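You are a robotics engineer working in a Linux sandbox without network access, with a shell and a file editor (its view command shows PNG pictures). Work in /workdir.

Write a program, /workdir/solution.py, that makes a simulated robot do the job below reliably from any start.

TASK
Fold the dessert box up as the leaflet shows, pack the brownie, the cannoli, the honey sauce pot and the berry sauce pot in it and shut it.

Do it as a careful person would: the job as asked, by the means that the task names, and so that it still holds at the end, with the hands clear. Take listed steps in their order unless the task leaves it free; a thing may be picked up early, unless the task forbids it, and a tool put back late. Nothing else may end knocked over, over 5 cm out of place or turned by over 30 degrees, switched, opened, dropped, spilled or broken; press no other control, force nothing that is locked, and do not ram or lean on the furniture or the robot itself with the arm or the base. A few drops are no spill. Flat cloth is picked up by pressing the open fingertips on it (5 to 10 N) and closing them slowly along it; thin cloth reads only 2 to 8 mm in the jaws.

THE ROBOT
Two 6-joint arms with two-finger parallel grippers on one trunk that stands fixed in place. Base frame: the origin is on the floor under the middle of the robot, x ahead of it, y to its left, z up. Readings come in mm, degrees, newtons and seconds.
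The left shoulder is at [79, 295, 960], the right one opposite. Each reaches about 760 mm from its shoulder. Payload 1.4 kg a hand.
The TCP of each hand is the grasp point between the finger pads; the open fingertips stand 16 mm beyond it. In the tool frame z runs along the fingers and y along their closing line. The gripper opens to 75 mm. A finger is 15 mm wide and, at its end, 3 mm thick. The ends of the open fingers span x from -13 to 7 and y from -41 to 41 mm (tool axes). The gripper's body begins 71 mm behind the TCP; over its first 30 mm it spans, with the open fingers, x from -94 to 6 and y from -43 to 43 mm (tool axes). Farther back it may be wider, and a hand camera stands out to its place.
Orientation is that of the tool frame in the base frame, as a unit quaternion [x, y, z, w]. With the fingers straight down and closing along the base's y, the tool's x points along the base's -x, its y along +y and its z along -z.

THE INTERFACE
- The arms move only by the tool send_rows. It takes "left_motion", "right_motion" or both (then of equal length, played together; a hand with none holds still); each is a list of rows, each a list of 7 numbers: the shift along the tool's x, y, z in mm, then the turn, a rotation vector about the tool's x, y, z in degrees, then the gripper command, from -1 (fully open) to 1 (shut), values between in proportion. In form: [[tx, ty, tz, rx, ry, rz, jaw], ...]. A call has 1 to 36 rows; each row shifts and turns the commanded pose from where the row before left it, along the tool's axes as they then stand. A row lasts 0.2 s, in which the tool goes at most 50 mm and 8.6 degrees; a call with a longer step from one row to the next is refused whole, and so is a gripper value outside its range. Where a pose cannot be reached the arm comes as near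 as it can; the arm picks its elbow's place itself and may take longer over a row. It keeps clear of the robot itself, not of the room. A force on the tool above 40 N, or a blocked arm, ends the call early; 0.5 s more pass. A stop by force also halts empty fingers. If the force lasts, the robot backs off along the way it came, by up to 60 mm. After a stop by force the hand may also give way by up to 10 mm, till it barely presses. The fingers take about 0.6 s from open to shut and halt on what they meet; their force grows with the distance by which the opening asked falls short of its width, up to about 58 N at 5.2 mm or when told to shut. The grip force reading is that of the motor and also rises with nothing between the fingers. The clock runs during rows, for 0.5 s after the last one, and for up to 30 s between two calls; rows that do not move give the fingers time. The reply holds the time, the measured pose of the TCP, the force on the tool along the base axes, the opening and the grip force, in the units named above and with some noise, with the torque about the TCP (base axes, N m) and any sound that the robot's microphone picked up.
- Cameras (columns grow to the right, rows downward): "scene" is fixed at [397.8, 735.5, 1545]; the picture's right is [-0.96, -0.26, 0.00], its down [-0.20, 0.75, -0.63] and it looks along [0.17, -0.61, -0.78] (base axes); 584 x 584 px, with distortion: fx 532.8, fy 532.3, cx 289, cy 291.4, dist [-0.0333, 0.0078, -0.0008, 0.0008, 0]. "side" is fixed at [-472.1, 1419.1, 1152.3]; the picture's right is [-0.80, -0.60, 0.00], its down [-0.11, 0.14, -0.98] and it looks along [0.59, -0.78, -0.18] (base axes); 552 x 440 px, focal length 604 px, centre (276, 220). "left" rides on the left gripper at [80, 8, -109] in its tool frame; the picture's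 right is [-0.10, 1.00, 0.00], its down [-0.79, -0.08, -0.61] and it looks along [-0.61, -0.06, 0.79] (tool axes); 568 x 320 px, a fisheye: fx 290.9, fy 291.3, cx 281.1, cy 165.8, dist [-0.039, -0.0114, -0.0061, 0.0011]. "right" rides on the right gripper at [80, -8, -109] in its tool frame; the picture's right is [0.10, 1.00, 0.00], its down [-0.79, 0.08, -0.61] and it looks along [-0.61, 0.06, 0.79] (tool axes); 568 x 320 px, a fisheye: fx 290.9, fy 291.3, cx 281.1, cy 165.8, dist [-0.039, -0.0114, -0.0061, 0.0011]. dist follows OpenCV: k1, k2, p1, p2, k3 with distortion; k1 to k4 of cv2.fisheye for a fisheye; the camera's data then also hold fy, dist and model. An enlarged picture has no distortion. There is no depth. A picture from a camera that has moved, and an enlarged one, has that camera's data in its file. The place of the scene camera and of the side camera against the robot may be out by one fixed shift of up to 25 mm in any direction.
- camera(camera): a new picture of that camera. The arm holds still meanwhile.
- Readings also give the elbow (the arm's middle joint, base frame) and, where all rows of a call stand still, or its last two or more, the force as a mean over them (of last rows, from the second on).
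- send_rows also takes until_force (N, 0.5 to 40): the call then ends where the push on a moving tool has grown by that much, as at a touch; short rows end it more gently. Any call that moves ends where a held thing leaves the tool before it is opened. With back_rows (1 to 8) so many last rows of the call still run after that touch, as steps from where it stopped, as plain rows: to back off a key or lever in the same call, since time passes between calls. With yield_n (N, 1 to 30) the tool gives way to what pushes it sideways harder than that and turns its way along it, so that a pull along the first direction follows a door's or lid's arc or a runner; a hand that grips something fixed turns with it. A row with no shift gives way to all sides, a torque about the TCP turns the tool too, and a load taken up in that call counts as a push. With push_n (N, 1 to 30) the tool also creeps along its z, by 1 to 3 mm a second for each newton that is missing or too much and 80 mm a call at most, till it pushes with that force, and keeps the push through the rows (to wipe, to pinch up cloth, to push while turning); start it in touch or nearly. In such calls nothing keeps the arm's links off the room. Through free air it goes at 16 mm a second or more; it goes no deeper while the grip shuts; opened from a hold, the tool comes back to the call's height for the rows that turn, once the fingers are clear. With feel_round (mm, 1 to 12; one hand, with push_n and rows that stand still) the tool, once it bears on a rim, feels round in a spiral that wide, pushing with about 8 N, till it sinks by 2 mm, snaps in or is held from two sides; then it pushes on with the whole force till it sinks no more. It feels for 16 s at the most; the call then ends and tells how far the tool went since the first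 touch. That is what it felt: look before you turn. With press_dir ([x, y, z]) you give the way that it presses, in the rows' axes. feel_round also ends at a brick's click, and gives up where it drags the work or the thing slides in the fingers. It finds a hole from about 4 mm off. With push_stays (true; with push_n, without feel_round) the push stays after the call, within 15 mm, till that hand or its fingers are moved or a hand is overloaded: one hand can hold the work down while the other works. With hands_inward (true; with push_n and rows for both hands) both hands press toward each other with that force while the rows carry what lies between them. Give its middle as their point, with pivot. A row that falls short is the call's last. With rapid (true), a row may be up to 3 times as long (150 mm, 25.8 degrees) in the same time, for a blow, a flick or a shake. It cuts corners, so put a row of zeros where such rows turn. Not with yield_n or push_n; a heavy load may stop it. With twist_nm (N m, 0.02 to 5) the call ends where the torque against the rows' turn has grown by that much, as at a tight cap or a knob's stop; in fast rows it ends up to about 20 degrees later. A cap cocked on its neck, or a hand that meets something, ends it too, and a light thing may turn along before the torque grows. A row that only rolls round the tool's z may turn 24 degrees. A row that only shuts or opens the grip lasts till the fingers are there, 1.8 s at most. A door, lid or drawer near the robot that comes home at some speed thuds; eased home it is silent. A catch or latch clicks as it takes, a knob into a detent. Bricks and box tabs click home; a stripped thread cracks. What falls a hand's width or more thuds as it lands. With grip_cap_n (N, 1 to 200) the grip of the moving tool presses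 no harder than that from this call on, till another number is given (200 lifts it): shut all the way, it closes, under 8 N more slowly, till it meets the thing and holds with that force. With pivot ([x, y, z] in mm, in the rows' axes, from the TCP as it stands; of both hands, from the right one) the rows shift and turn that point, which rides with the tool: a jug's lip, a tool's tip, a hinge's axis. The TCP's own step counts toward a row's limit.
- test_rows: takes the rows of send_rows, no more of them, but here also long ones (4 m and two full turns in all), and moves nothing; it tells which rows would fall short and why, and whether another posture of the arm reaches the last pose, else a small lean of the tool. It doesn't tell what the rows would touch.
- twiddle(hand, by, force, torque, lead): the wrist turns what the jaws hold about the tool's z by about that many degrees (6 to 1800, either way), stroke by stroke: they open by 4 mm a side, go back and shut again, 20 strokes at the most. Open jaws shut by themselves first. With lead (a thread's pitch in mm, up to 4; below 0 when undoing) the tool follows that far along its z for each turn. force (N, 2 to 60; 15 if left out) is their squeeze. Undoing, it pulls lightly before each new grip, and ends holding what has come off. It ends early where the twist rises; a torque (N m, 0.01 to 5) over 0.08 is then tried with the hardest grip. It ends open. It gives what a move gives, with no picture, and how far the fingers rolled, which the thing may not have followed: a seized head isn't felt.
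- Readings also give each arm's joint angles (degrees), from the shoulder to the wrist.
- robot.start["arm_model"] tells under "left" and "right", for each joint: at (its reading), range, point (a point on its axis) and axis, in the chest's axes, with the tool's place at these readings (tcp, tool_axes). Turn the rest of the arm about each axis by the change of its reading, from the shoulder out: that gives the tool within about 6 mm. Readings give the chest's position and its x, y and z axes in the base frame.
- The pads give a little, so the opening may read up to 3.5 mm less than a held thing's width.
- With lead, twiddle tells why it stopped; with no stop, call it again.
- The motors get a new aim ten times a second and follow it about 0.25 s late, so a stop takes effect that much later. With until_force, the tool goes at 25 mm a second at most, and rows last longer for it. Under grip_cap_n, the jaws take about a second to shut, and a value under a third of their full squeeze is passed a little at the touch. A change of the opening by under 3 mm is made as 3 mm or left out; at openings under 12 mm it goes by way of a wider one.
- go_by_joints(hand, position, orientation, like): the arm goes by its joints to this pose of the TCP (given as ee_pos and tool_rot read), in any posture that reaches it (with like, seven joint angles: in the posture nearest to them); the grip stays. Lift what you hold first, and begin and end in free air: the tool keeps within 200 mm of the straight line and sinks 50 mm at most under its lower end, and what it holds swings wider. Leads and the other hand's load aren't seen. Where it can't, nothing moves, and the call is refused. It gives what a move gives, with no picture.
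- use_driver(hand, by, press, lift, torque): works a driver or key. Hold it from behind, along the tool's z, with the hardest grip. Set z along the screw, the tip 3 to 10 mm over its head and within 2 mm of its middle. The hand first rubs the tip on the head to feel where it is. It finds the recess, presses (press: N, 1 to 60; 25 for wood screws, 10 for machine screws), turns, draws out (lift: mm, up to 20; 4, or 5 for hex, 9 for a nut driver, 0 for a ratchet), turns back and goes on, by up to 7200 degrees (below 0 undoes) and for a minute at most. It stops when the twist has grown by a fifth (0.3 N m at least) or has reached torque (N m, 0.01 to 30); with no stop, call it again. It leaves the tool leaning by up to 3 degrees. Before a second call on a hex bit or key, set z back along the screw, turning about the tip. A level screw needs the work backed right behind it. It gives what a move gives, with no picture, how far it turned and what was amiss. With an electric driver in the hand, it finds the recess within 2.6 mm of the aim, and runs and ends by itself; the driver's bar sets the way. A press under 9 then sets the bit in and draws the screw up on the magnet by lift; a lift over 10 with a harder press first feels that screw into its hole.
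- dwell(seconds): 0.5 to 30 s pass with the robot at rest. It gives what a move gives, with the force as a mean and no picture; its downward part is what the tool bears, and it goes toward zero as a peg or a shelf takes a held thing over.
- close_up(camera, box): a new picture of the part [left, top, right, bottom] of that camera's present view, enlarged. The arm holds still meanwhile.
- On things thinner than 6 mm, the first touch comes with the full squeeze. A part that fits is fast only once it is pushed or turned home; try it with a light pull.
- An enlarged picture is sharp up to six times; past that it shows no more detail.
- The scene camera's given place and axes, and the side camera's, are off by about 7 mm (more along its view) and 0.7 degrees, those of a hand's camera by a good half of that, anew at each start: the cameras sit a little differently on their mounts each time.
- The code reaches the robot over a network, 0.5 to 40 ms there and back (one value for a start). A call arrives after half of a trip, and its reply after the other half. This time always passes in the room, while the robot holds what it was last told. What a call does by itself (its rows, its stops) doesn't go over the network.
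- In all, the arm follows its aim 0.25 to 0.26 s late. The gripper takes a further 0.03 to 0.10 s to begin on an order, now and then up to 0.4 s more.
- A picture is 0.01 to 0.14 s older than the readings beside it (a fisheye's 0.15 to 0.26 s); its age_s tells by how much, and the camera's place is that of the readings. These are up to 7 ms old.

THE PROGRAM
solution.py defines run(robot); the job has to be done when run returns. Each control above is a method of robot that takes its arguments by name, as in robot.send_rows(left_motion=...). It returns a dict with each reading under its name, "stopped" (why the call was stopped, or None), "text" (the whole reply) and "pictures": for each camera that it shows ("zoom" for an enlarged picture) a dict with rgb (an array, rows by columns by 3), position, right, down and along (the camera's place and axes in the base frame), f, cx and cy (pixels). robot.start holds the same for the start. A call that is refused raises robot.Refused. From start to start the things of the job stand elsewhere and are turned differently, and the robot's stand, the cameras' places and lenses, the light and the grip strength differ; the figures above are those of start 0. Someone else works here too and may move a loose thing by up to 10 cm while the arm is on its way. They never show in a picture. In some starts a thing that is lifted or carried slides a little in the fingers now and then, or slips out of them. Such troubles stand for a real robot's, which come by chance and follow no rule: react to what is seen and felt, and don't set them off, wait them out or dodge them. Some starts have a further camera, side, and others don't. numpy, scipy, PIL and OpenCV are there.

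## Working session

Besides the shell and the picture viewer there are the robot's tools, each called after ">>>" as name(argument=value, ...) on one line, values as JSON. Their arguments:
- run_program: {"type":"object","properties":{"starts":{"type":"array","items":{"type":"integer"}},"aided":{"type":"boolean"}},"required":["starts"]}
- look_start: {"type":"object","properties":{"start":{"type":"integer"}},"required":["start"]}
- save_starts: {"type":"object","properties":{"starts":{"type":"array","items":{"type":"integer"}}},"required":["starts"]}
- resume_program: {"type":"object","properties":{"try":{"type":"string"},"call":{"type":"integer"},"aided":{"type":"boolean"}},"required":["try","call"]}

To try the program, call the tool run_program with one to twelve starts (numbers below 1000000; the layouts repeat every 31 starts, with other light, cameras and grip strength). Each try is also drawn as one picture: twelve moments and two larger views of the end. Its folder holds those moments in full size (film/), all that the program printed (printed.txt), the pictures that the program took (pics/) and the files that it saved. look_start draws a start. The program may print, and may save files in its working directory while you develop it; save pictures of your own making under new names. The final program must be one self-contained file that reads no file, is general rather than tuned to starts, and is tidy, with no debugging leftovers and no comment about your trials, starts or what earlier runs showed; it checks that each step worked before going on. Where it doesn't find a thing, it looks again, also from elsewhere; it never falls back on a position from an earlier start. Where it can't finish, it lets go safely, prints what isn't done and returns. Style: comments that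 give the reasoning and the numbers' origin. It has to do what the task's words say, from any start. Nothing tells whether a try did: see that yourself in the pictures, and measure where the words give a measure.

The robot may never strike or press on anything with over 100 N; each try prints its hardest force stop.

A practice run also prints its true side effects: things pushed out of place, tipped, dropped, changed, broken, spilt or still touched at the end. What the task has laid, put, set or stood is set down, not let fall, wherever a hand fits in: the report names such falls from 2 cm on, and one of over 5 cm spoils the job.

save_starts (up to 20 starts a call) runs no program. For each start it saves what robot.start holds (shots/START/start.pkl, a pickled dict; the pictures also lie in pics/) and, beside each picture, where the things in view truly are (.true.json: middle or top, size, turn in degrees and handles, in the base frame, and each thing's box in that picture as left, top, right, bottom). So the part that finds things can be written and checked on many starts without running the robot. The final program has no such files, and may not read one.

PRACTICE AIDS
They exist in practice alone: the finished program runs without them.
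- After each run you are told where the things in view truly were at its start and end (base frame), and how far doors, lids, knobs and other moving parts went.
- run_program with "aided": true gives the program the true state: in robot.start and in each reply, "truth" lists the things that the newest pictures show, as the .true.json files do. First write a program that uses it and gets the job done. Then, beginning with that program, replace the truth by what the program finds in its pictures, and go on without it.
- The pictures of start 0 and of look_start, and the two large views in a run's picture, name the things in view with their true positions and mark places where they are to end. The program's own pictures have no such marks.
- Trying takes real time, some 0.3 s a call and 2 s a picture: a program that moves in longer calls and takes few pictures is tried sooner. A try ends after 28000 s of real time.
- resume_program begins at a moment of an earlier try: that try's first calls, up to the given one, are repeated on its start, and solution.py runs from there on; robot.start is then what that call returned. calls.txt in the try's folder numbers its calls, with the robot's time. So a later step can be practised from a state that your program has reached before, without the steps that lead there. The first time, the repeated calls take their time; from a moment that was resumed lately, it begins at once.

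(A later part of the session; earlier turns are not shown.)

```bash
cd /workdir; cat dev/c1_box.py dev/c3_plan.py
```

```text
# ---------------------------------------------------------------- the box

# Box frame: origin on the table under the middle of the floor, x towards the lid, y to the left.
# All measures of the blank are taken from enlarged pictures of it.

def mirrored(half):
    return half + [(x, -y) for x, y in half[::-1]]


# Each panel: its parent, a point of its crease, the way it lies from there, its outline when flat.
PANELS = {'floor': (None, None, None, mirrored([(-64, 103), (64, 103)])),
          'front': ('floor', (-64, 0), -X, mirrored([(-129.5, 100), (-64, 100)])),
          'back': ('floor', (64, 0), X, mirrored([(64, 100), (128, 100)])),
          'lid': ('back', (128, 0), X, mirrored([(128, 92.5), (254, 92.5)])),
          'flap': ('lid', (254, 0), X, mirrored([(254, 88), (292, 88), (314.8, 65.3)]))}
for name, s in SIDES.items():
    ear = [(68, 100), (70.3, 160.8), (112.4, 160.8), (126.5, 135.6), (127.7, 100)]
    for key, parent, crease, outline in (
            ('front ear', 'front', 100, [(-x, y) for x, y in ear]), ('back ear', 'back', 100, ear),
            ('outer', 'floor', 103, [(-66, 103), (-66, 168), (66, 168), (66, 103)]),
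            ('top', name + ' outer', 168, [(-62, 168), (-62, 175), (62, 175), (62, 168)]),
            ('inner', name + ' top', 175, [(-61.4, 175), (-59.4, 239.4), (59.4, 239.4), (61.4, 175)]),
            ('wing', 'lid', 92, [(133, 92), (139.6, 111.9), (151.5, 125.7), (185.1, 148), (226.7, 148), (249, 92)])):
        PANELS[name + ' ' + key] = parent, (0, s * crease), s * Y, [(x, s * y) for x, y in outline]


def edge_points(line, step):
    """Evenly spread points along a line of corners, and the direction to the left of it at each."""
    points, normals = [], []
    for a, b in zip(np.array(line[:-1], float), np.array(line[1:], float)):
        n, t = max(1, int(np.linalg.norm(b - a) / step)), unit(b - a)
        points += [(*a + (b - a) * (i + 0.5) / n, CARD / 2) for i in range(n)]
        normals += [(-t[1], t[0], 0)] * n
    return np.array(points), np.array(normals)


EDGES = {name: edge_points(outline + outline[:1], 10) for name, (*_, outline) in PANELS.items()}


class Box:
    """The box: its place on the table and the angle of each crease (0 flat, 90 folded)."""

    def __init__(self, place, angles=None):
        self.place = np.array(place, float)     # x, y, yaw
        self.p, self.R = np.array([*place[:2], TABLE]), rot(Z, place[2])
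        self.angles = dict(angles or dict.fromkeys(PANELS, 0.0))
        self.frames = {'floor': (self.R, self.p)}

    def __call__(self, points):
        return np.asarray(points, float) @ self.R.T + self.p

    def local(self, points):
        return (np.asarray(points, float) - self.p) @ self.R

    def at(self, place):
        return Box(place, self.angles)

    def folded(self, angles):
        return Box(self.place, {**self.angles, **angles})

    def frame(self, name):
        """Turn and shift that take a point of the flat blank to its place on this panel."""
        if name not in self.frames:
            parent, crease, outward, _ = PANELS[name]
            R, t = self.frame(parent)
            crease, fold = np.array([*crease, CARD / 2]), rot(cross(outward, Z), self.angles[name])
            self.frames[name] = R @ fold, t + R @ (crease - fold @ crease)
        return self.frames[name]

    def outline(self):
        """The corners of all panels and points between them."""
        return np.vstack([self.on(name, EDGES[name][0]) for name in PANELS])

    def on(self, name, point):
        R, t = self.frame(name)
        return np.asarray(point, float) @ R.T + t

    def pose(self, point, R, gap, finger=None, force=(0, 0, 0), jaw=None):
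        """A step of a path, from the box frame: the point is that of the fingertip that lies
        towards `finger` (else the middle), which presses with `force`."""
        point, force = np.asarray(point, float), np.asarray(force, float)
        offset = np.zeros(3) if finger is None else R[:, 1] * np.sign(R[:, 1] @ finger) * gap / 2
        return (self(point - offset), self.R @ R, gap if jaw is None else jaw,
                np.r_[self.R @ force, self.R @ cross(offset, force)])

    def tip(self, arm, finger=None):
        """Where that fingertip is read to be, in the box frame."""
        p, R = arm.pose()
        side = 0 if finger is None else np.sign(R[:, 1] @ self.R @ finger)
        return self.local(p + side * R[:, 1] * arm.width / 2)

    def distance(self, points, names):
        """Distance of each point from the nearest of these panels."""
        best = np.full(len(points), np.inf)
        for name in names:
            R, t = self.frame(name)
            flat, a = (points - t) @ R, np.array(PANELS[name][3], float)
            edge, to = np.roll(a, -1, 0) - a, flat[:, None, :2] - a
            along = np.clip((to * edge).sum(2) / (edge * edge).sum(1), 0, 1)
            beside = np.linalg.norm(to - along[..., None] * edge, axis=2).min(1)
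            side = edge[:, 0] * to[..., 1] - edge[:, 1] * to[..., 0]
            beside[(side >= 0).all(1) | (side <= 0).all(1)] = 0
            best = np.minimum(best, np.hypot(beside, flat[:, 2] - CARD / 2) - CARD / 2)
        return best


# ---------------------------------------------------------------- planning

ARM_GAP = 22    # the robot's own check between the arms is this much wider than my balls at worst
AMPLE = 20      # more clearance than this counts no more
Plan = namedtuple('Plan', 'score option sweep')


class Sweep:
    """All the balls of an arm along its way, given as (joint readings, gap, force) steps."""

    def __init__(self, arm, steps):
        def balls(poses):
            each = [arm_balls(arm, *pose) for pose in poses]
            return np.vstack([b[0] for b in each]), np.concatenate([b[1] for b in each])
        self.arm, self.steps = arm, steps
        real = [step[:2] for step in steps]
        aimed = [(q + arm.lead(q, force), gap) for q, gap, force in steps if force.any()]
        self.centres, self.radii = balls(real)
        self.claimed = balls(real + aimed) if aimed else (self.centres, self.radii)     # the robot checks the aims
        self.room = min(arm.room(q) for q, _ in real + aimed)

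    def to_arm(self, other):
        (a, r), (b, s) = self.claimed, other.claimed
        return (cdist(a, b) - r[:, None] - s).min() - ARM_GAP

    def to_box(self, box, panels=PANELS, thicker=0):
        """Clearance from these panels; balls up to radius `thicker` (the fingers' ends) may touch."""
        use = self.radii > thicker
        return (box.distance(self.centres[use], panels) - self.radii[use]).min()

    def to_room(self, table, above=0):
        """Clearance of the hand's body from the table top, and of all from the things on it and
        from the robot's own shelf (x under 160, z from 800 to 865)."""
        x, _, z = self.centres.T
        shelf = np.hypot(np.maximum(x - 160, 0), np.maximum(np.abs(z - 832) - 33, 0)) - 17
        top = np.where((self.radii > 9) | (above > 0), z - TABLE - above - 5, np.inf)
        things = table.clearance(self.centres) + 5 if table else np.inf
        return (np.minimum(np.minimum(shelf, top), things) - self.radii).min()


def resting(arm):
    return Sweep(arm, [(arm.goal, arm.gap, arm.force)])


def together(*plans):
    """Several plans of one arm as one."""
    score = min(plan.score for plan in plans)
    if score == -np.inf:
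        return Plan(score, None, None)
    steps = [step for plan in plans for step in plan.sweep.steps]
    return Plan(score, [plan.option for plan in plans], Sweep(plans[0].sweep.arm, steps))


def reach(arm, p, R):
    """Joint readings for a pose, or None."""
    away = p - arm.points[0]
    for roll in (50, -50):
        seed = np.array([0, 30, 85, 60, 90, roll], float)
        seed[0] = arm.at[0] + np.sign(arm.axes[0, 2]) * (azimuth(away) - azimuth(arm.points[3] - arm.points[0]))
        q = arm.solve(p, R, seed)
        if q is not None:
            return q


def follow(arm, path, q=None):
    """Steps (joint readings, gap, force) at the poses of a path, or None where one is out of reach."""
    steps = []
    for p, R, gap, force in path:
        q = reach(arm, p, R) if q is None else arm.solve(p, R, q)
        if q is None:
            return None
        steps.append((q, gap, force))
    return steps


def ends(parts):
    return [part[-1] for part in parts]


def drawn_back(step, by):
    """The same step of a path, farther back along the fingers."""
    p, R, gap, _ = step
    return p - by * R[:, 2], R, gap, NO_FORCE


def parked(arm):
    """A pose out of the other arm's way and out of the view of the box."""
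    return np.array([270, arm.side * 430, TABLE + 200]), rot(Z, arm.side * 20) @ DOWN


class Planner(Rig):
    """Chooses postures, ways through the air and places for the box."""

    def __init__(self, robot):
        super().__init__(robot)
        self.box = self.table = self.grip = None

    def choose(self, arm, options, path, beside=None, box=None, panels=PANELS, things=True):
        """The best of these (price, option) pairs: its path keeps farthest from the joints' limits,
        the room, the other arm (`beside`) and these panels. A score of 0 means just clear."""
        best = Plan(-np.inf, None, None)
        for price, option in sorted(options, key=lambda pair: pair[0]):
            if AMPLE - price <= best.score:
                break
            steps = follow(arm, path(option))
            if steps is None:
                continue
            sweep = Sweep(arm, steps)
            score = min(AMPLE, 2 * (sweep.room - 6), sweep.to_room(things and self.table))
            if beside and score - price > best.score:
                score = min(score, sweep.to_arm(beside))
            if box and score - price > best.score:
                score = min(score, sweep.to_box(box, panels, 4) + 10)
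            if score - price > best.score:
                best = Plan(score - price, option, sweep)
        return best

    def site(self, liked, rate):
        """The best place for the box near the liked one, and the option that `rate` gave there.
        The box stays where it is if that will do."""
        stride = np.array([15, 20, 6])
        places = np.array([self.box.place] + [liked + stride * v for v in product(range(-4, 7), range(-6, 10), range(-5, 6))])
        price = 0.7 * np.linalg.norm((places - liked) / stride, axis=1)
        price[0] = -8
        hope, enough = np.full(len(places), 12.0), 12.0
        best, rated = (-np.inf, None, None), 0
        while rated < 60:
            i = (hope - price).argmax()
            if hope[i] - price[i] <= best[0] + 1:
                break
            score, option = self.table.room_for(self.box.at(places[i])) - 10, None
            steep = 25
            if score - price[i] > best[0] + 1 and score > -12:
                reached, option = rate(self.box.at(places[i]))
                steep = steep if score < reached else 8
                score, rated = min(score, enough, max(reached, -30)), rated + 1
                if reached > -30 and score - price[i] > best[0]:
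                    best = score - price[i], places[i], option
            # A place is hardly much better than its neighbour, which spares rating most of them.
            hope = np.minimum(hope, score + steep * np.linalg.norm((places - places[i]) / stride, axis=1))
            hope[i] = -np.inf
        if best[1] is None:
            raise Failed('no place for the box is in reach')
        return best[1:]

    def route(self, place):
        """The box on its way to a place: straight there, or in a bow that keeps it off the other things."""
        def way(bow):
            return [self.box.at(self.box.place + t * (place - self.box.place) + 4 * t * (1 - t) * bow)
                    for t in np.linspace(0, 1, 9)]

        def merit(bow):
            return min(15, *map(self.table.room_for, way(bow)[1:-1])) - 0.03 * np.linalg.norm(bow)
        bows = [np.array(v) for v in product((0, -25, 25), (0, 30, 60), (0, -10, 10))]
        return way(bows[0] if merit(bows[0]) == 15 else max(bows, key=merit))

    def travel(self, arm, pose, gap=None):
        """Bring a hand through free air to a pose, round the box and the other arm."""
        gap = (pose[2] if len(pose) > 2 else arm.gap) if gap is None else gap
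        q, idle = reach(arm, *pose[:2]), self.other(arm)
        if q is None:
            raise Failed('the %s arm does not reach %s' % (arm.name, np.round(pose[0])))
        busy = idle.force.any() or self.grip and self.grip.arm is idle
        if not busy and Sweep(arm, [(q, gap, NO_FORCE)]).to_arm(resting(idle)) < 10:
            self.park(idle)
        other = resting(idle)
        if arm.lost:
            self.regain(arm)

        def clearance(q):
            sweep = Sweep(arm, [(q, g, NO_FORCE) for g in {arm.gap, gap}])
            return min(sweep.to_arm(other) + 15, sweep.to_box(self.box), sweep.to_room(self.table, 20) + 15)
        nodes = [arm.goal, q, reach(arm, *parked(arm))]
        for end in nodes[:2]:
            p, R = arm.true(end)[:2]
            home, aside = unit((arm.points[0] - p) * [1, 1, 0]), arm.side * Y
            for shift in (-70 * R[:, 2], 70 * Z, 150 * Z, 100 * Z + 90 * home, 190 * Z + 90 * home,
                          100 * Z + 130 * aside, 130 * aside + 60 * home):
                nodes.append(arm.solve(p + shift, R, end))
        nodes = [n for n in nodes if n is not None]
        slack = [min(25, clearance(n)) for n in nodes[:2]] + [25] * len(nodes)
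        length = cdist(*[np.array(nodes) * [8, 7, 5, 3, 3, 2]] * 2)     # roughly mm at the hand
        cost, checked = length + 30, set()
        while True:     # shortest route; its legs are looked at only when they are wanted
            before = dijkstra(cost, indices=1, return_predecessors=True)[1]
            route = [0]
            while route[-1] != 1:
                route.append(before[route[-1]])
            legs = [leg for leg in zip(route, route[1:]) if leg not in checked]
            if not legs:
                break
            for i, j in legs:
                t = np.linspace(0, 1, int(length[i, j] / 25) + 3)[1:-1]
                wanted = np.minimum(22, np.interp(t, [0, 0.3, 0.7, 1], [slack[i], 22, 22, slack[j]])) - 3
                line = nodes[i] + t[:, None] * (nodes[j] - nodes[i])
                short = max(w - clearance(v) for w, v in zip(wanted, line))
                cost[i, j] = cost[j, i] = length[i, j] + 30 + 100 * max(short, 0)
                checked |= {(i, j), (j, i)}
        self.swing(arm, [nodes[i] for i in route[1:]], gap)

    def park(self, arm):
        if np.linalg.norm(arm.true(arm.goal)[0] - parked(arm)[0]) > 5:
            self.travel(arm, parked(arm))
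```

```bash
cd /workdir; cat dev/c2_flat.py dev/c4_paths.py dev/c5_see.py
```

```text
# ---------------------------------------------------------------- seeing the flat blank and the table

# Left half of the blank's cut outline; only the stretches with bare table beside them.
RIM = [[(-129.5, 11), (-129.5, 101)], [(-127.7, 103), (-126.5, 135.6), (-112.4, 160.8), (-70.3, 160.8)],
       [(-61.4, 171.3), (-59.4, 239.4), (-47.5, 239.4)], [(-18.8, 239.4), (18.8, 239.4)],
       [(47.5, 239.4), (59.4, 239.4), (61.4, 171.3)],
       [(70.3, 160.8), (112.4, 160.8), (126.5, 135.6), (127.7, 107)],
       [(139.6, 111.9), (151.5, 125.7), (168.3, 138.6), (185.1, 148), (226.7, 148), (249, 94)],
       [(256.4, 88.1), (292, 88.1)], [(314.8, 65.3), (314.8, 0)]]
CELL = 4        # side of a cell of the table's map
GRID = np.stack([*np.mgrid[100:1000:CELL, -700:900:CELL], np.full((900 // CELL, 1600 // CELL), TABLE)], -1)


def rim_points(box):
    """Points along the outline on the card's upper face, and the outward direction at each."""
    points, normals = (np.vstack(v) for v in zip(*(edge_points(line, 6) for line in RIM)))
    points, normals = (np.vstack([v, v * [1, -1, 1]]) for v in (points + CARD / 2 * Z, normals))
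    return box(points), normals @ box.R.T


def tint(colour):
    """How much bluer than red a colour is. The table has about 0.38 more of it than the card, in
    light and shade and whatever the camera's colour cast."""
    return np.log((colour[..., 2] + 5) / (colour[..., 0] + 5))


def sort_colours(colour, parting):
    """Which colours are those of the table, and which those of the card; `parting` is the tint between them."""
    red, green, blue = np.moveaxis(colour, -1, 0)
    bluer, greener = tint(colour) - parting, np.log((green + 5) / np.sqrt((red + 5) * (blue + 5)))
    plain = (green > 55) & (np.abs(greener) < 0.13)
    return plain & (bluer > 0), plain & (bluer < 0) & (bluer > -0.4)


def from_above(view):
    """The picture as it falls on the cells of the table's map; black where it does not."""
    pixels = view.project(GRID)
    ahead = (GRID - view.p) @ view.R[:, 2] > 0.4 * np.linalg.norm(GRID - view.p, axis=2)
    return view.colours(pixels) * (view.inside(pixels) & ahead)[..., None]


def covered(box):
    """The cells of the table's map that lie under the box."""
    mask = np.zeros(GRID.shape[:2], np.uint8)
    for name, (*_, outline) in PANELS.items():
        corners = box.on(name, [(x, y, 0) for x, y in outline])
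        cv2.fillPoly(mask, [np.int32((corners - GRID[0, 0])[:, 1::-1] / CELL * 16)], 1, shift=4)
    return mask


def find_blank(views):
    """The place where the blank's shape has most card inside it and most table round it."""
    cards, tables = np.zeros((2, *GRID.shape[:2]), np.float32)
    for colour in map(from_above, views):
        blue = tint(colour)[(colour[..., 1] > 90) & (tint(colour) > 0.12)]
        if len(blue) > 500:
            table, card = sort_colours(colour, np.median(blue) - 0.15)
            cards, tables = cards + (card & (colour[..., 1] > 130)), tables + table
    evidence, best = (cards - tables) / np.maximum(cards + tables, 1), (0, None)
    i, j, half = 112, 200, 90       # a cell in the middle of the map, and the blank's reach from it
    for yaw in range(-180, 180, 3):
        shape = covered(Box((*GRID[i, j, :2], yaw)))[i - half:i + half + 1, j - half:j + half + 1]
        pattern = 3.0 * shape - 2.0 * cv2.dilate(shape, np.ones((13, 13), np.uint8))
        fit = cv2.filter2D(evidence, -1, pattern.astype(np.float32), borderType=cv2.BORDER_CONSTANT)
        if fit.max() > best[0]:
            best = fit.max(), Box((*GRID.reshape(-1, 3)[fit.argmax(), :2], yaw))
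    return best[1]


def find_rim(view, points, normals, reach):
    """Look across each model point for the step from pale card to the bluer table."""
    pixels = view.project(points)
    along = view.project(points + cross(normals, Z)) - pixels
    across = along[:, ::-1] * [-1, 1] / np.linalg.norm(along, axis=1)[:, None]
    across *= np.sign((across * (view.project(points + normals) - pixels)).sum(1))[:, None]
    s = np.arange(-reach - 2, reach + 2.01, 0.5)
    colour = view.colours(pixels[:, None] + across[:, None] * s[:, None])
    inner, outer = colour[:, :-8], colour[:, 8:]
    step = (colour[:, 2:-6, 0] - colour[:, 6:-2, 0]) * (
        (inner.min(-1) > 70) & (tint(inner) < 0.2) & (tint(outer) > np.maximum(tint(inner) + 0.12, 0.05)))
    i, k = np.arange(len(points)), np.clip(step.argmax(1), 1, step.shape[1] - 2)
    a, b, c = step[i, k - 1], step[i, k], step[i, k + 1]
    fine = np.where((a > 0) & (c > 0), 0.25 * (a - c) / (a - 2 * b + c - 1e-6), 0)
    found = pixels + across * (s[4:-4][k] + np.clip(fine, -0.5, 0.5))[:, None]
    return found, across, (b > 15) & view.inside(pixels, 4)


def fit_camera(view, box, reaches=(25, 16, 8, 4, 3), doubt=(10, 4)):
    """Move the camera till the blank's outline lies on the picture; keeps the points that agree."""
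    points, normals = rim_points(box)
    p0, R0, x = view.p, view.R, np.zeros(6)
    for reach in reaches:
        found, across, ok = find_rim(view, points, normals, reach)

        def misses(x):
            pixels = view.project(points[ok], (p0 + x[:3], turn(x[3:]) @ R0))
            return np.r_[((pixels - found[ok]) * across[ok]).sum(1), x / np.repeat(doubt, 3)]
        fit = least_squares(misses, x, loss='cauchy', f_scale=max(0.5, reach / 5))
        x = fit.x
        view.p, view.R = p0 + x[:3], turn(x[3:]) @ R0
    seen = ok.sum()
    ok[ok] = np.abs(fit.fun[:-6]) < 1
    if ok.sum() < max(40, 0.8 * seen):
        view.p, view.R = p0, R0
        return False
    view.rim = box.local(points[ok]), found[ok], across[ok]
    view.parting = np.median(tint(view.colours(found[ok] - 5 * across[ok])) + tint(view.colours(found[ok] + 5 * across[ok]))) / 2
    return True


def calibrate(arm, views, box):
    """Find the arm's errors from its pictures of the blank; returns what is left, in pixels."""
    def misses(errors):
        out = [errors / ERRORS]
        for view in views:
            points, found, across = view.rim
            miss = ((view.project(box(points), camera_place(view, errors)) - found) * across).sum(1)
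            out.append(miss * np.sqrt(12 / len(miss)))     # play in the joints: a picture is worth 12 points
        return np.concatenate(out)
    fit = least_squares(misses, arm.errors, x_scale=ERRORS)
    arm.errors = fit.x
    return np.sqrt((fit.fun[len(ERRORS):] ** 2).sum() / 12 / len(views))


class Table:
    """Where the table is bare, and where its near edge runs."""

    def __init__(self, blue, box):
        blue = cv2.morphologyEx(blue.astype(np.uint8), cv2.MORPH_OPEN, np.ones((3, 3), np.uint8))
        near = np.abs(GRID[0, :, 1] - box.p[1]) < 450
        self.edge = np.percentile(GRID[blue[:, near & blue.any(0)].argmax(0), 0, 0], 25)
        free = blue | cv2.dilate(covered(box), np.ones((5, 5), np.uint8)) | (GRID[..., 0] < self.edge + 12)
        # Specks that are too small to be things are glare.
        taken = cv2.morphologyEx(1 - free.astype(np.uint8), cv2.MORPH_OPEN, np.ones((5, 5), np.uint8))
        self.field = CELL * (cv2.distanceTransform(1 - taken, cv2.DIST_L2, 5) - cv2.distanceTransform(taken, cv2.DIST_L2, 5))

    def clearance(self, points):
        """Distance of points from the other things. These count as high as the board (14) at their
        rim, and as the board with its load (38) from 15 mm farther in."""
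        beside = map_coordinates(self.field, ((points - GRID[0, 0])[:, :2] / CELL).T, order=1, mode='nearest')
        steps = [(beside + inset, points[:, 2] - TABLE - height) for inset, height in ((0, 14), (15, 38))]
        return np.min([np.where(up > 0, np.hypot(np.maximum(d, 0), up), d) for d, up in steps], 0)

    def room_for(self, box):
        """Clearance of the box from the other things; its floor may jut 15 mm over the edge."""
        corners = box([(x, y, 0) for x, y in PANELS['floor'][3]])
        return min(self.clearance(box.outline()).min(), corners[:, 0].min() - self.edge + 35)


# ---------------------------------------------------------------- the paths of the fingers

# A crease yields from about 14 degrees on, at 0.1 (ears) to 0.3 N m (walls, lid). Held for 5 s or
# more, it springs back to about 0.55 of the angle, so a right angle takes bending to 160.
# Most paths come in parts, between which the readings are looked at. Points and forces are in
# the box frame; an option is a choice of posture that does not change what the card feels.

class Grip:
    """A pinch on the front wall, or on the finished right wall, by which the box is held and slid."""

    def __init__(self, arm, wall, side, along, at, height=30):
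        self.arm, self.wall, self.side, self.along, self.at, self.height = arm, wall, side, along, at, height

    def pose(self, box, angle=90, press=0, lift=0):
        """With the front wall at `angle`; `lift` raises this wall, tipping the box on its far edge."""
        force = -press * Z
        if self.wall == 'front':
            W = rot(Y, angle - 90)
            R = W @ rot(X, self.along) @ astride(-X, 0, self.side)
            p = np.array([-64, self.at, CARD / 2]) + W @ (self.height * Z)
            return box.pose(p + [128 - np.sqrt(128 ** 2 - lift ** 2), 0, lift], R, 0, None, force)
        # The moment moves the centre of pressure 60 mm in, or the left side would stand free.
        W, foot = rot(X, lift / 8), np.array([0, -104, 0])
        p = foot + W @ (np.array([self.at, -100, self.height]) - foot)
        R = W @ rot(Y, -self.along) @ astride(-Y, 0, -1)
        return box(p), box.R @ R, 0, np.r_[box.R @ force, box.R @ (-60 * press * X)]

    def approach(self, box):
        """Above the wall, astride it, and shut. A wall that leans out is taken more upright than it
        stands, so that the lower finger scoops it up."""
        angle = box.angles['front'] if self.wall == 'front' else 90
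        shut = self.pose(box, min(90, angle + 24))
        p = self.pose(box, min(90, angle + 8))[0] if angle < 70 else self.pose(box, min(90, angle))[0]
        around = p, shut[1], 50 if angle < 70 else 38, NO_FORCE
        return [drawn_back(around, 65), around, shut]

    def locate(self, box):
        """The box where the hand says that it is."""
        p, R = self.arm.pose()
        normal = box.R[:, 0 if self.wall == 'front' else 1]
        felt = R[:, 1] * np.sign(R[:, 1] @ normal)
        yaw = box.place[2] + (azimuth(felt) - azimuth(normal) + 180) % 360 - 180
        if self.wall == 'front':
            box = box.folded({'front': 90 - np.degrees(np.arcsin(felt[2]))})
        shift = p - self.pose(box.at((0, 0, yaw)), box.angles['front'])[0]
        return box.at((*shift[:2], yaw))


def grips(arm, wall):
    """Pinches that lean the hand away from the other one; the front wall's middle has a notch."""
    if wall == 'right':
        return [(abs(a - 35) / 10 + abs(x + 20) / 20, Grip(arm, wall, -1, a, x, 33))
                for a in (25, 35, 45) for x in (-15, -25, -35)]
    return [(abs(a - 25) / 10 + abs(y - 35) / 10, Grip(arm, wall, k, -arm.side * a, arm.side * y, 33))
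            for k in (1, -1) for a in (0, 15, 25, 35, -15) for y in (35, 50, 65)]


def stroke(box, out, option, thumb, angle, gap, press=0, jaw=None):
    """One finger, the thumb, stands by a crease, and the other beyond the flat panel's edge. As the
    hand rolls about the thumb by `angle`, that finger takes the edge up with it."""
    return box.pose(thumb, astride(out, -angle, *option), gap, -out, -press * Z, jaw)


def stroke_path(box, out, thumb, top, option):
    at = partial(stroke, box, out, option)
    return [at(thumb + 45 * Z, -3, 75), at(thumb, -3, 75, 20), at(thumb, top, 60, 20)]


def swing_parts(box, option):
    """Pinch the raised tuck flap and swing it up and over: lid and back wall follow as one plate."""
    def at(plate, flap, force=0, gap=0, shift=0):
        p = np.array([64 + shift, 40, CARD / 2]) + rot(-Y, plate) @ (189.5 * X) + rot(-Y, flap) @ (22 * X)
        return box.pose(p, astride(X, 90 - flap, *option), gap, None, rot(-Y, plate) @ (force * Z))
    now = box.angles['back']
    around = at(now, np.interp(now, [0, 20, 95], [90, 100, 148]), gap=66, shift=8)
    up = [at(a, np.interp(a, [0, 20, 95], [90, 100, 148]), 1.6) for a in (10, 20, 35, 50, 65, 80, 95) if a > now]
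    return [[drawn_back(around, 60)], [around], [at(now, np.interp(now, [0, 20, 95], [90, 100, 148]))], up,
            [at(80, 140, 1), at(65, 128), at(52, 116)]]


def over_parts(box, option):
    """The leading finger of the open hand pushes that plate upright by its top, then slides down to
    the back wall and bends it over. The wall trails the finger's goal or leads it by the play of the joints."""
    side, along, tilt = option
    R, hinge, now = rot(X, along) @ astride(X, tilt, side), np.array([64, 40, CARD / 2]), box.angles['back']

    def at(angle, radius, force=0, out=0, up=0):
        return box.pose(hinge + rot(-Y, angle) @ [radius, 0, -4 - out] + up * Z, R, 75, -X, rot(-Y, angle) @ (force * Z))

    def top(angle, force=0, out=0, up=-22):
        return box.pose(hinge + rot(-Y, angle) @ (190 * X) + [9 + out, 0, up], R, 75, -X, -force * X)
    start = min(now + 4, 88)
    return [[top(start, 0, 27, 70)], [top(start, 0, 27, -15)],
            [top(a, 1.5) for a in (60, 75, 90) if a > start] + [at(100, 150, 2), at(106, 100, 3)],
            [at(112, 56, 5)], [at(126, 54, 6)], [at(140, 54, 7)], [at(155, 54, 9)], [at(155, 54, 9)],
            [at(135, 54, 4), at(110, 54, 1), at(95, 54, 0, 15), at(90, 60, 0, 35, 70)]]


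def hold_path(box, option):
    """Press the card on the table with the shut fingers; partly along them, as the wrist is weak across them."""
    point, towards, tilt, roll = option
    point, R = np.array([*point, CARD]), leaning(towards, tilt, roll)
    return [box.pose(point + 45 * Z, R, 0), box.pose(point, R, 0, None, 18 * unit(0.4 * R[:, 2] - 0.6 * Z))]


def ear_parts(box, arm, wall, option):
    """The shut fingers push an ear in, to 135 degrees: it comes to rest at about 82."""
    side, end, ear = arm.side, 1 if wall == 'back' else -1, '%s %s ear' % (arm.name, wall)
    first, last, tilt, roll, last_roll = option

    def at(angle, force, out=0):
        bent, t = box.folded({ear: angle, wall: min(box.angles[wall], 90)} if angle > 0 else {ear: angle}), np.clip(angle / 110, 0, 1)
        p = box.local(bent.on(ear, [end * 90, side * (136 if angle > 30 else 143), -5 - out]))
        R = leaning(side * (first + t * (last - first)), tilt, side * (roll + t * (last_roll - roll)))
        return box.pose(p, R, 0, None, box.R.T @ bent.frame(ear)[0] @ (force * Z))
    now = min(box.angles[ear], 0)
    return [[drawn_back(at(now, 0, 20), 55)], [at(now, 0, 20), at(now, 0)],
            [at(25, 2), at(55, 2.5), at(85, 2.5), at(110, 2.5), at(135, 3)], [at(100, 1), at(70, 0), at(60, 0, 25)]]


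def sweep_parts(box, arm, option):
    """The shut fingers go under the side flap, lift it by its end and bend it over the ears. They
    follow the curve that the three creases take by themselves, or the flap would slide off them."""
    out, side = arm.side * Y, arm.side

    def at(z, y):
        return box.pose([-15, side * y, z], astride(out, 50, *option), 0)

    def on(outer, inner, tilt, radius=57, force=2.0):
        """On the inner wall; both angles are from the table."""
        W, V = rot(cross(out, Z), outer), rot(cross(out, Z), inner)
        p = np.array([-15, side * 103, CARD / 2]) + W @ (65 * out) + V @ (radius * out - 4 * Z)
        return box.pose(p, astride(out, tilt, *option), 0, None, V @ (force * Z))
    return [[at(30, 275)], [at(13, 262), at(11, 226)], [on(12, 17, 50, force=1)], [on(30, 36, 50, force=1.3)],
            [on(52, 58, 50, force=1), on(72, 83, 50, force=1.5)], [on(90, 112, 50), on(90, 135, 48, 54)],
            [on(90, 165, 42, 52, 2.5)], [on(90, 197, 36, 50, 3)],
            [on(88, 160, 42, 52, 1), on(70, 125, 46, 54, 0), at(125, 160), at(150, 200)]]


def roll_parts(box, arm, option):
    """The leading finger of the open hand rolls the inner wall over the ears and down, while the
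    trailing one keeps the outer wall upright; then the jaws shut on the double wall."""
    out, side, (along, first_along, x) = arm.side * Y, arm.side, option
    outer, top, inner = (box.angles[arm.name + ' ' + part] for part in ('outer', 'top', 'inner'))

    def on(outer, inner, tilt, gap=75, force=0.0, off=0, up=0):
        W, V = rot(cross(out, Z), outer), rot(cross(out, Z), inner)
        p = np.array([x, side * 103, CARD / 2 + up]) + W @ (65 * out) + V @ (52 * out - (6 + off) * Z)
        R = rot(Y, -np.interp(tilt, [0, 40], [along, first_along])) @ astride(out, tilt, side)
        return box.pose(p, R, gap, -out, V @ (force * Z))

    def at(z, tilt, gap, inward, down, t=1.0, jaw=None):
        """By the trailing finger. The hand lies flatter as it sinks, to bring its palm over the fold."""
        R = rot(Y, -along - t * (42 - along)) @ astride(out, tilt, side)
        return box.pose([x + t * (36 - x), side * 105, z], R, gap, out, [0, -side * inward, -down], jaw)
    now = outer + top + inner
    return [[on(outer, now, 40, off=22, up=30)], [on(outer, now, 40, off=12)],
            [on(max(68, outer), min(now + 28, 150), 40, force=1.5), on(86, 160, 38, force=2)], [on(90, 184, 24, 70, 2.5)],
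            [at(55, 3, 58, 6, 2, 0), at(48, 0, 56, 6, 5, 0.2), at(42, -2, 52, 6, 6, 0.4), at(33, -3, 46, 6, 5, 0.7),
             at(22, -4, 38, 5, 3), at(16, -4, 32, 4, 1)],
            [at(15, -4, 20, 2, -1), at(15, -1, 9, 1, -3, jaw=0)]]


def palm(box, arm, y, force, tilt, gap, up=0):
    """With the fingers astride the double wall at y, the edge of the hand's body presses on its top."""
    R = rot(Y, -48) @ astride(arm.side * Y, tilt, arm.side)
    edge, force = R @ [6, 0, -87], force * unit(0.45 * R[:, 2] - 0.55 * Z)
    tips = np.array([40, arm.side * y - 0.5 * edge[1], 69 + up - edge[2]])
    return box(tips), box.R @ R, gap, np.r_[box.R @ force, box.R @ cross(edge, force)]


def lean_parts(box, option):
    """The shut fingers push the lid back to 32 degrees; it rests at about 18."""
    def at(lid, force=0.0, off=0):
        p = box.local(box.folded({'lid': lid, 'back': 90}).on('lid', [128 + 70, 66, CARD + 3 + off]))
        return box.pose(p, leaning(*option), 0, None, rot(-Y, lid) @ (force * X))
    return [[drawn_back(at(0, 0, 25), 50)], [at(0, 0, 15)], [at(0), at(-16, 3.5)], [at(-30, 4)], [at(-32, 4)],
            [at(-18, 1), at(-8, 0, 15), drawn_back(at(0, 0, 25), 50)]]


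def wing_parts(box, arm, option):
    """The far finger brings a wing round to the front, and the jaws pinch it flat on the lid: it
    comes to rest at about 102. The lid gives forward by 12 degrees on the way, and is held
    forward in the pinch, which takes out its backward lean."""
    side, name, (tilt, aside) = arm.side, arm.name + ' wing', option

    def at(wing, lid, gap, force=0.0, off=0, depth=42, height=58, turned=0.0, back=91, jaw=None):
        bent = box.folded({name: wing, 'lid': lid, 'back': back})
        p = box.local(bent.on(name, [128 + height, side * (92 + depth), -off]))
        R = rot(Z, -side * turned * aside) @ rot(X, -side * tilt) @ astride(-X, 0, -side)
        return box.pose(p, R, gap, -X, force * (box.R.T @ bent.frame(name)[0] @ Z), jaw)
    now, lid = min(box.angles[name], 0), box.angles['lid']
    rest, held = 0.75 * lid, np.clip(-lid, 0, 12)
    behind = at(now, lid, 50, off=32, turned=1, back=box.angles['back'] - 3)
    return [[drawn_back(behind, 60)], [behind], [at(now, lid, 50, 1, 8, turned=1), at(20, rest + 11, 50, 2.2, 6, turned=1)],
            [at(45, rest + 13, 50, 3.5, 4, turned=1)], [at(70, rest + 8, 54, 4.5, 3, turned=0.5), at(95, rest, 54, 5, 2)],
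            [at(115, rest - 2, 44, 5, 1, 38, 55), at(135, rest - 2, 32, 3, 0, 33, 52)],
            [at(155, rest, 20, 1, 0, 27, 48), at(178, rest, 6, 0, 0, 24, 46, jaw=0)],
            [at(178, held, 6, -0.4 * held, 0, 24, 46, jaw=0)],
            [at(150, 0, 45, 0, 0, 27, 46), at(120, 0, 65, 0, 0, 30, 46), at(100, 0, 70, 0, 8, 34, 46),
             at(95, 0, 70, 0, 55, 34, 46)]]


def on_flap(box, lid, flap, depth, off):
    """A point before the tuck flap's outer face, `depth` from its crease, in the box frame."""
    return box.local(box.folded({'lid': lid, 'flap': flap, 'back': 90}).on('flap', [254 + depth, 0, -off]))


def lower_parts(box, towards):
    """A fingertip at the root of the tuck flap brings the lid down to 68 degrees; it rests at 38.
    It pushes mostly towards the lid's hinge, which keeps it from sliding and the box in place."""
    def at(lid, flap, off=0, inward=0.0, onward=0.0):
        return box.pose(on_flap(box, lid, flap, 15, 4 + off), leaning(towards, 40), 0, None,
                        rot(-Y, lid + 8) @ [-onward, 0, -inward])
    lid, flap = box.angles['lid'], box.angles['flap']
    way = [(14, 74, 0, 4, 1.5), (26, 74, 0, 4, 2), (38, 74, 0, 4, 2), (50, 72, 0, 3.5, 2), (60, 72, 0, 3, 2), (68, 72, 0, 3, 2)]
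    return [[at(lid, flap, 40)], [at(lid, flap, 14)],
            [at(lid, flap), at(lid + 3, 70, 0, 3, 0.5)] + [at(*v) for v in way if v[0] > lid + 3],
            [at(60, 68, 0, 2, 1), at(48, 68, 0, 1, 0.5), at(42, 68, 8), at(35, 68, 30)]]


def back_stop(box, option, off=0, force=0.0, up=0):
    """The shut fingers stand behind the back wall, touching it at its middle."""
    R, balls = leaning(*option), hand_balls(0, -1)
    centres = np.array([65.4, 0, 42]) + balls[:, :3] @ R.T
    behind_wall = (centres[:, 2] - balls[:, 3] / 2 < 66) & (centres[:, 1] > -104)
    depth = np.where(behind_wall, 65.4 + balls[:, 3] - centres[:, 0], -99)
    first = depth.argmax()
    return box.pose([65.4 + depth[first] + off, -centres[first, 1] - 5, 42 + up], R, 0, None, -force * X)


def shut_parts(box, option):
    """The near pad folds the tuck flap under to 115 degrees, leads it in behind the front wall,
    and the far fingertip presses the lid home."""
    def hand(tilt):
        return rot(-Y, tilt) @ rot(X, option[1]) @ astride(-X, 0, option[0])

    def at(lid, flap, inward=0.0, onward=0.0, off=0, tilt=30):
        return box.pose(on_flap(box, lid, flap, 40, off), hand(tilt), 55, -X, rot(-Y, lid + 17) @ [-onward, 0, -inward])

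    def top(lid, force, up=0, tilt=12):
        return box.pose(np.array([64, 0, 65.4 + up]) + rot(-Y, lid) @ [3, 0, 75], hand(tilt), 75, X, -force * Z)
    lid, flap = box.angles['lid'], box.angles['flap']
    return [[at(lid, flap, off=55)], [at(lid, flap, off=16)], [at(lid, flap), at(lid, 80, 2.5)], [at(lid + 2, 98, 5)],
            [at(lid + 4, 115, 8)], [at(lid + 6, 115, 8, 0.5)], [at(56, 115, 8, 1)], [at(63, 115, 8, 1.5)],
            [at(69, 112, 7.5, 2, tilt=27)], [top(70, 3, tilt=17), top(72, 3)], [top(82, 6), top(90, 14)],
            [top(90, 0), top(90, 0, 60)]]


# ---------------------------------------------------------------- the things to pack

# Length, width and height, the squeeze (soft food dents from 7 N), and the place in the box. The
# two rows keep clear of where the wings and the tuck flap come down.
Ware = namedtuple('Ware', 'length width height squeeze slot')
WARES = {'brownie': Ware(50, 46, 20, 4, (30, 36)), 'cannoli': Ware(86, 27, 22, 4, (32, -36)),
         'honey sauce pot': Ware(44, 44, 21, 6, (-29, 35)), 'berry sauce pot': Ware(44, 44, 21, 6, (-29, -35))}


def clasp(foot, heading, tilt, lean, gap):
    """The fingers on both sides of a thing, their tips 5 to 8 mm above what it stands on. They
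    are tilted towards `heading`, across which they close, and lean to the left of it."""
    R = rot(Z, heading) @ rot(X, lean) @ leaning(0, tilt)
    return foot + (11.5 if lean else 13) * Z + 6.5 * R[:, 2], R, gap, NO_FORCE


def pack_path(box, name, tilt, gap):
    """In over the front wall and down to the thing's place. The hand's body is 100 mm deep, so it
    is tilted to stay off the lid. The cannoli comes down midway between the brownie and the wall."""
    x, y = WARES[name].slot
    if name == 'cannoli':
        way = [(0, y - 5, 74), (22, y - 5, 34), (x, y - 5, 9), (x, y, 0)]
        return [clasp(box(np.add(p, CARD * Z)), box.place[2] + 90, tilt, -20, gap) for p in way]
    way = ([(-5, 74, 36), (20, 34, 36), (x, 9, 36), (x, 0, 36)] if x > 0 else
           [(x + 4, 74, 26), (x + 2, 40, 21), (x, 9, 17), (x, 0, 17)])
    return [clasp(box([x, y, CARD + z]), box.place[2], tilt, 0, gap) for x, z, tilt in way]


# ---------------------------------------------------------------- looking

class Looker(Planner):
    """Takes the pictures, and keeps the knowledge of the box up to date."""

    def __init__(self, robot):
        super().__init__(robot)
        self.fixed = {name: View(robot.start['pictures'][name]) for name in ('scene', 'side') if name in robot.start['pictures']}
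        self.mounts = {}    # of each fixed camera: how its true place differs from the given one
        self.parting = {}   # of each camera: the tint between card and table

    def enlarged(self, name, middle, half):
        """A picture from a fixed camera of what lies within `half` of a point."""
        whole = self.fixed[name]
        pixel, size = whole.project(middle), np.array(whole.rgb.shape[1::-1])
        half = half * whole.f[0] / np.linalg.norm(middle - whole.p) * size / size[0]
        corners = np.r_[np.clip(pixel - half, 0, size - 40), np.clip(pixel + half, 40, size)]
        view = View(self.robot.close_up(camera=name, box=corners.tolist())['pictures']['zoom'])
        if name in self.mounts:
            shift, W = self.mounts[name]
            view.p, view.R = view.p + shift, W @ view.R
        view.name = name
        return view

    def viewpoints(self, arm, count=6):
        """Postures, as unlike as can be, from which the hand's camera sees the blank."""
        rng, box = np.random.default_rng(0), self.box
        heading, options = azimuth(box.p - arm.points[0]), []
        for _ in range(300):
            R = rot(Z, heading) @ turn([rng.uniform(-30, 30), rng.uniform(-40, 15), 0]) @ rot(Z, rng.uniform(-85, 85)) @ DOWN
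            sight = R @ arm.mount[1][:, 2]
            camera = box([rng.uniform(-40, 80), rng.uniform(-100, 100), 0]) - sight * rng.uniform(260, 330)
            p = camera - R @ arm.mount[0]
            if p[2] > TABLE + 90 and camera[2] > TABLE + 130 and 230 < p[0] < box.p[0] + 120 and sight[2] < -0.55:
                q = arm.solve(p, R, arm.goal)
                if q is not None and arm.room(q) > 8 and Sweep(arm, [(q, 75, NO_FORCE)]).to_room(None, 45) > 20:
                    options.append(q)
        chosen = sorted(options, key=lambda q: np.abs(q - arm.goal).max())[:1]
        while len(chosen) < min(count, len(options)):
            chosen.append(max(options, key=lambda q: min(np.linalg.norm((q - c) * [1, 1, 1, 1, 1, 0.6]) for c in chosen)))
        return chosen

    def survey(self, arm):
        """Pictures of the blank from this hand, by which the arm is calibrated."""
        views, postures = [], self.viewpoints(arm)
        while postures:
            q = postures.pop(int(np.argmin([np.abs(q - arm.goal).max() for q in postures])))
            self.swing(arm, [q], wait=2)
            view = self.look(arm)
            if fit_camera(view, self.box, (40, 25, 16, 8, 4, 3) if len(views) < 2 else (12, 6, 3)):
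                views.append(view)
                left_over = calibrate(arm, views, self.box)
        self.swing(arm, [arm.solve(*parked(arm), arm.goal)])
        if len(views) < 4 or left_over > 1.2:
            raise Failed('the %s arm is not calibrated' % arm.name)
        return views

    def look_round(self):
        """Find the blank, calibrate arms and cameras against it, and map the table."""
        first = [self.look(arm) for arm in self.arms]
        self.move({arm: [parked(arm)] for arm in self.arms}, 240)
        scene = View(self.robot.camera(camera='scene')['pictures']['scene'])
        self.box = find_blank(first + [scene])
        if self.box is None:
            raise Failed('the blank is not in sight')
        views = {arm: self.survey(arm) for arm in self.arms[::-1]}
        # The first guess of the blank's place is some cm out, which both arms' errors have taken up.
        for _ in range(2):
            errors = np.mean([arm.errors for arm in self.arms], 0)
            xy = (self.box.p - MIDDLE - errors[6:9]) @ rot(Z, errors[11]) + MIDDLE
            self.box = Box((*xy[:2], self.box.place[2] - errors[11]))
            for arm in self.arms:
                calibrate(arm, views[arm], self.box)
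        seen = [view for arm in self.arms for view in views[arm]]
        for view in seen:
            view.p, view.R = camera_place(view, view.arm.errors)
        self.parting = {arm.name: np.median([view.parting for view in views[arm]]) for arm in self.arms}
        self.mounts = {}
        for name in self.fixed:
            view = self.enlarged(name, self.box([90, 0, 0]), 330)
            p, R = view.p, view.R
            if fit_camera(view, self.box, (50, 30, 16, 8, 4, 3), (15, 0.7)):
                self.mounts[name], self.parting[name] = (view.p - p, view.R @ R.T), view.parting
        if 'scene' in self.mounts:
            shift, W = self.mounts['scene']
            scene.p, scene.R, scene.parting = scene.p + shift, W @ scene.R, self.parting['scene']
            seen.append(scene)
        self.table = Table(np.any([sort_colours(from_above(view), view.parting)[0] for view in seen], 0), self.box)

    def sense(self, creases=()):
        raise NotImplementedError

    def find(self, name, hand=False):
        raise NotImplementedError
```

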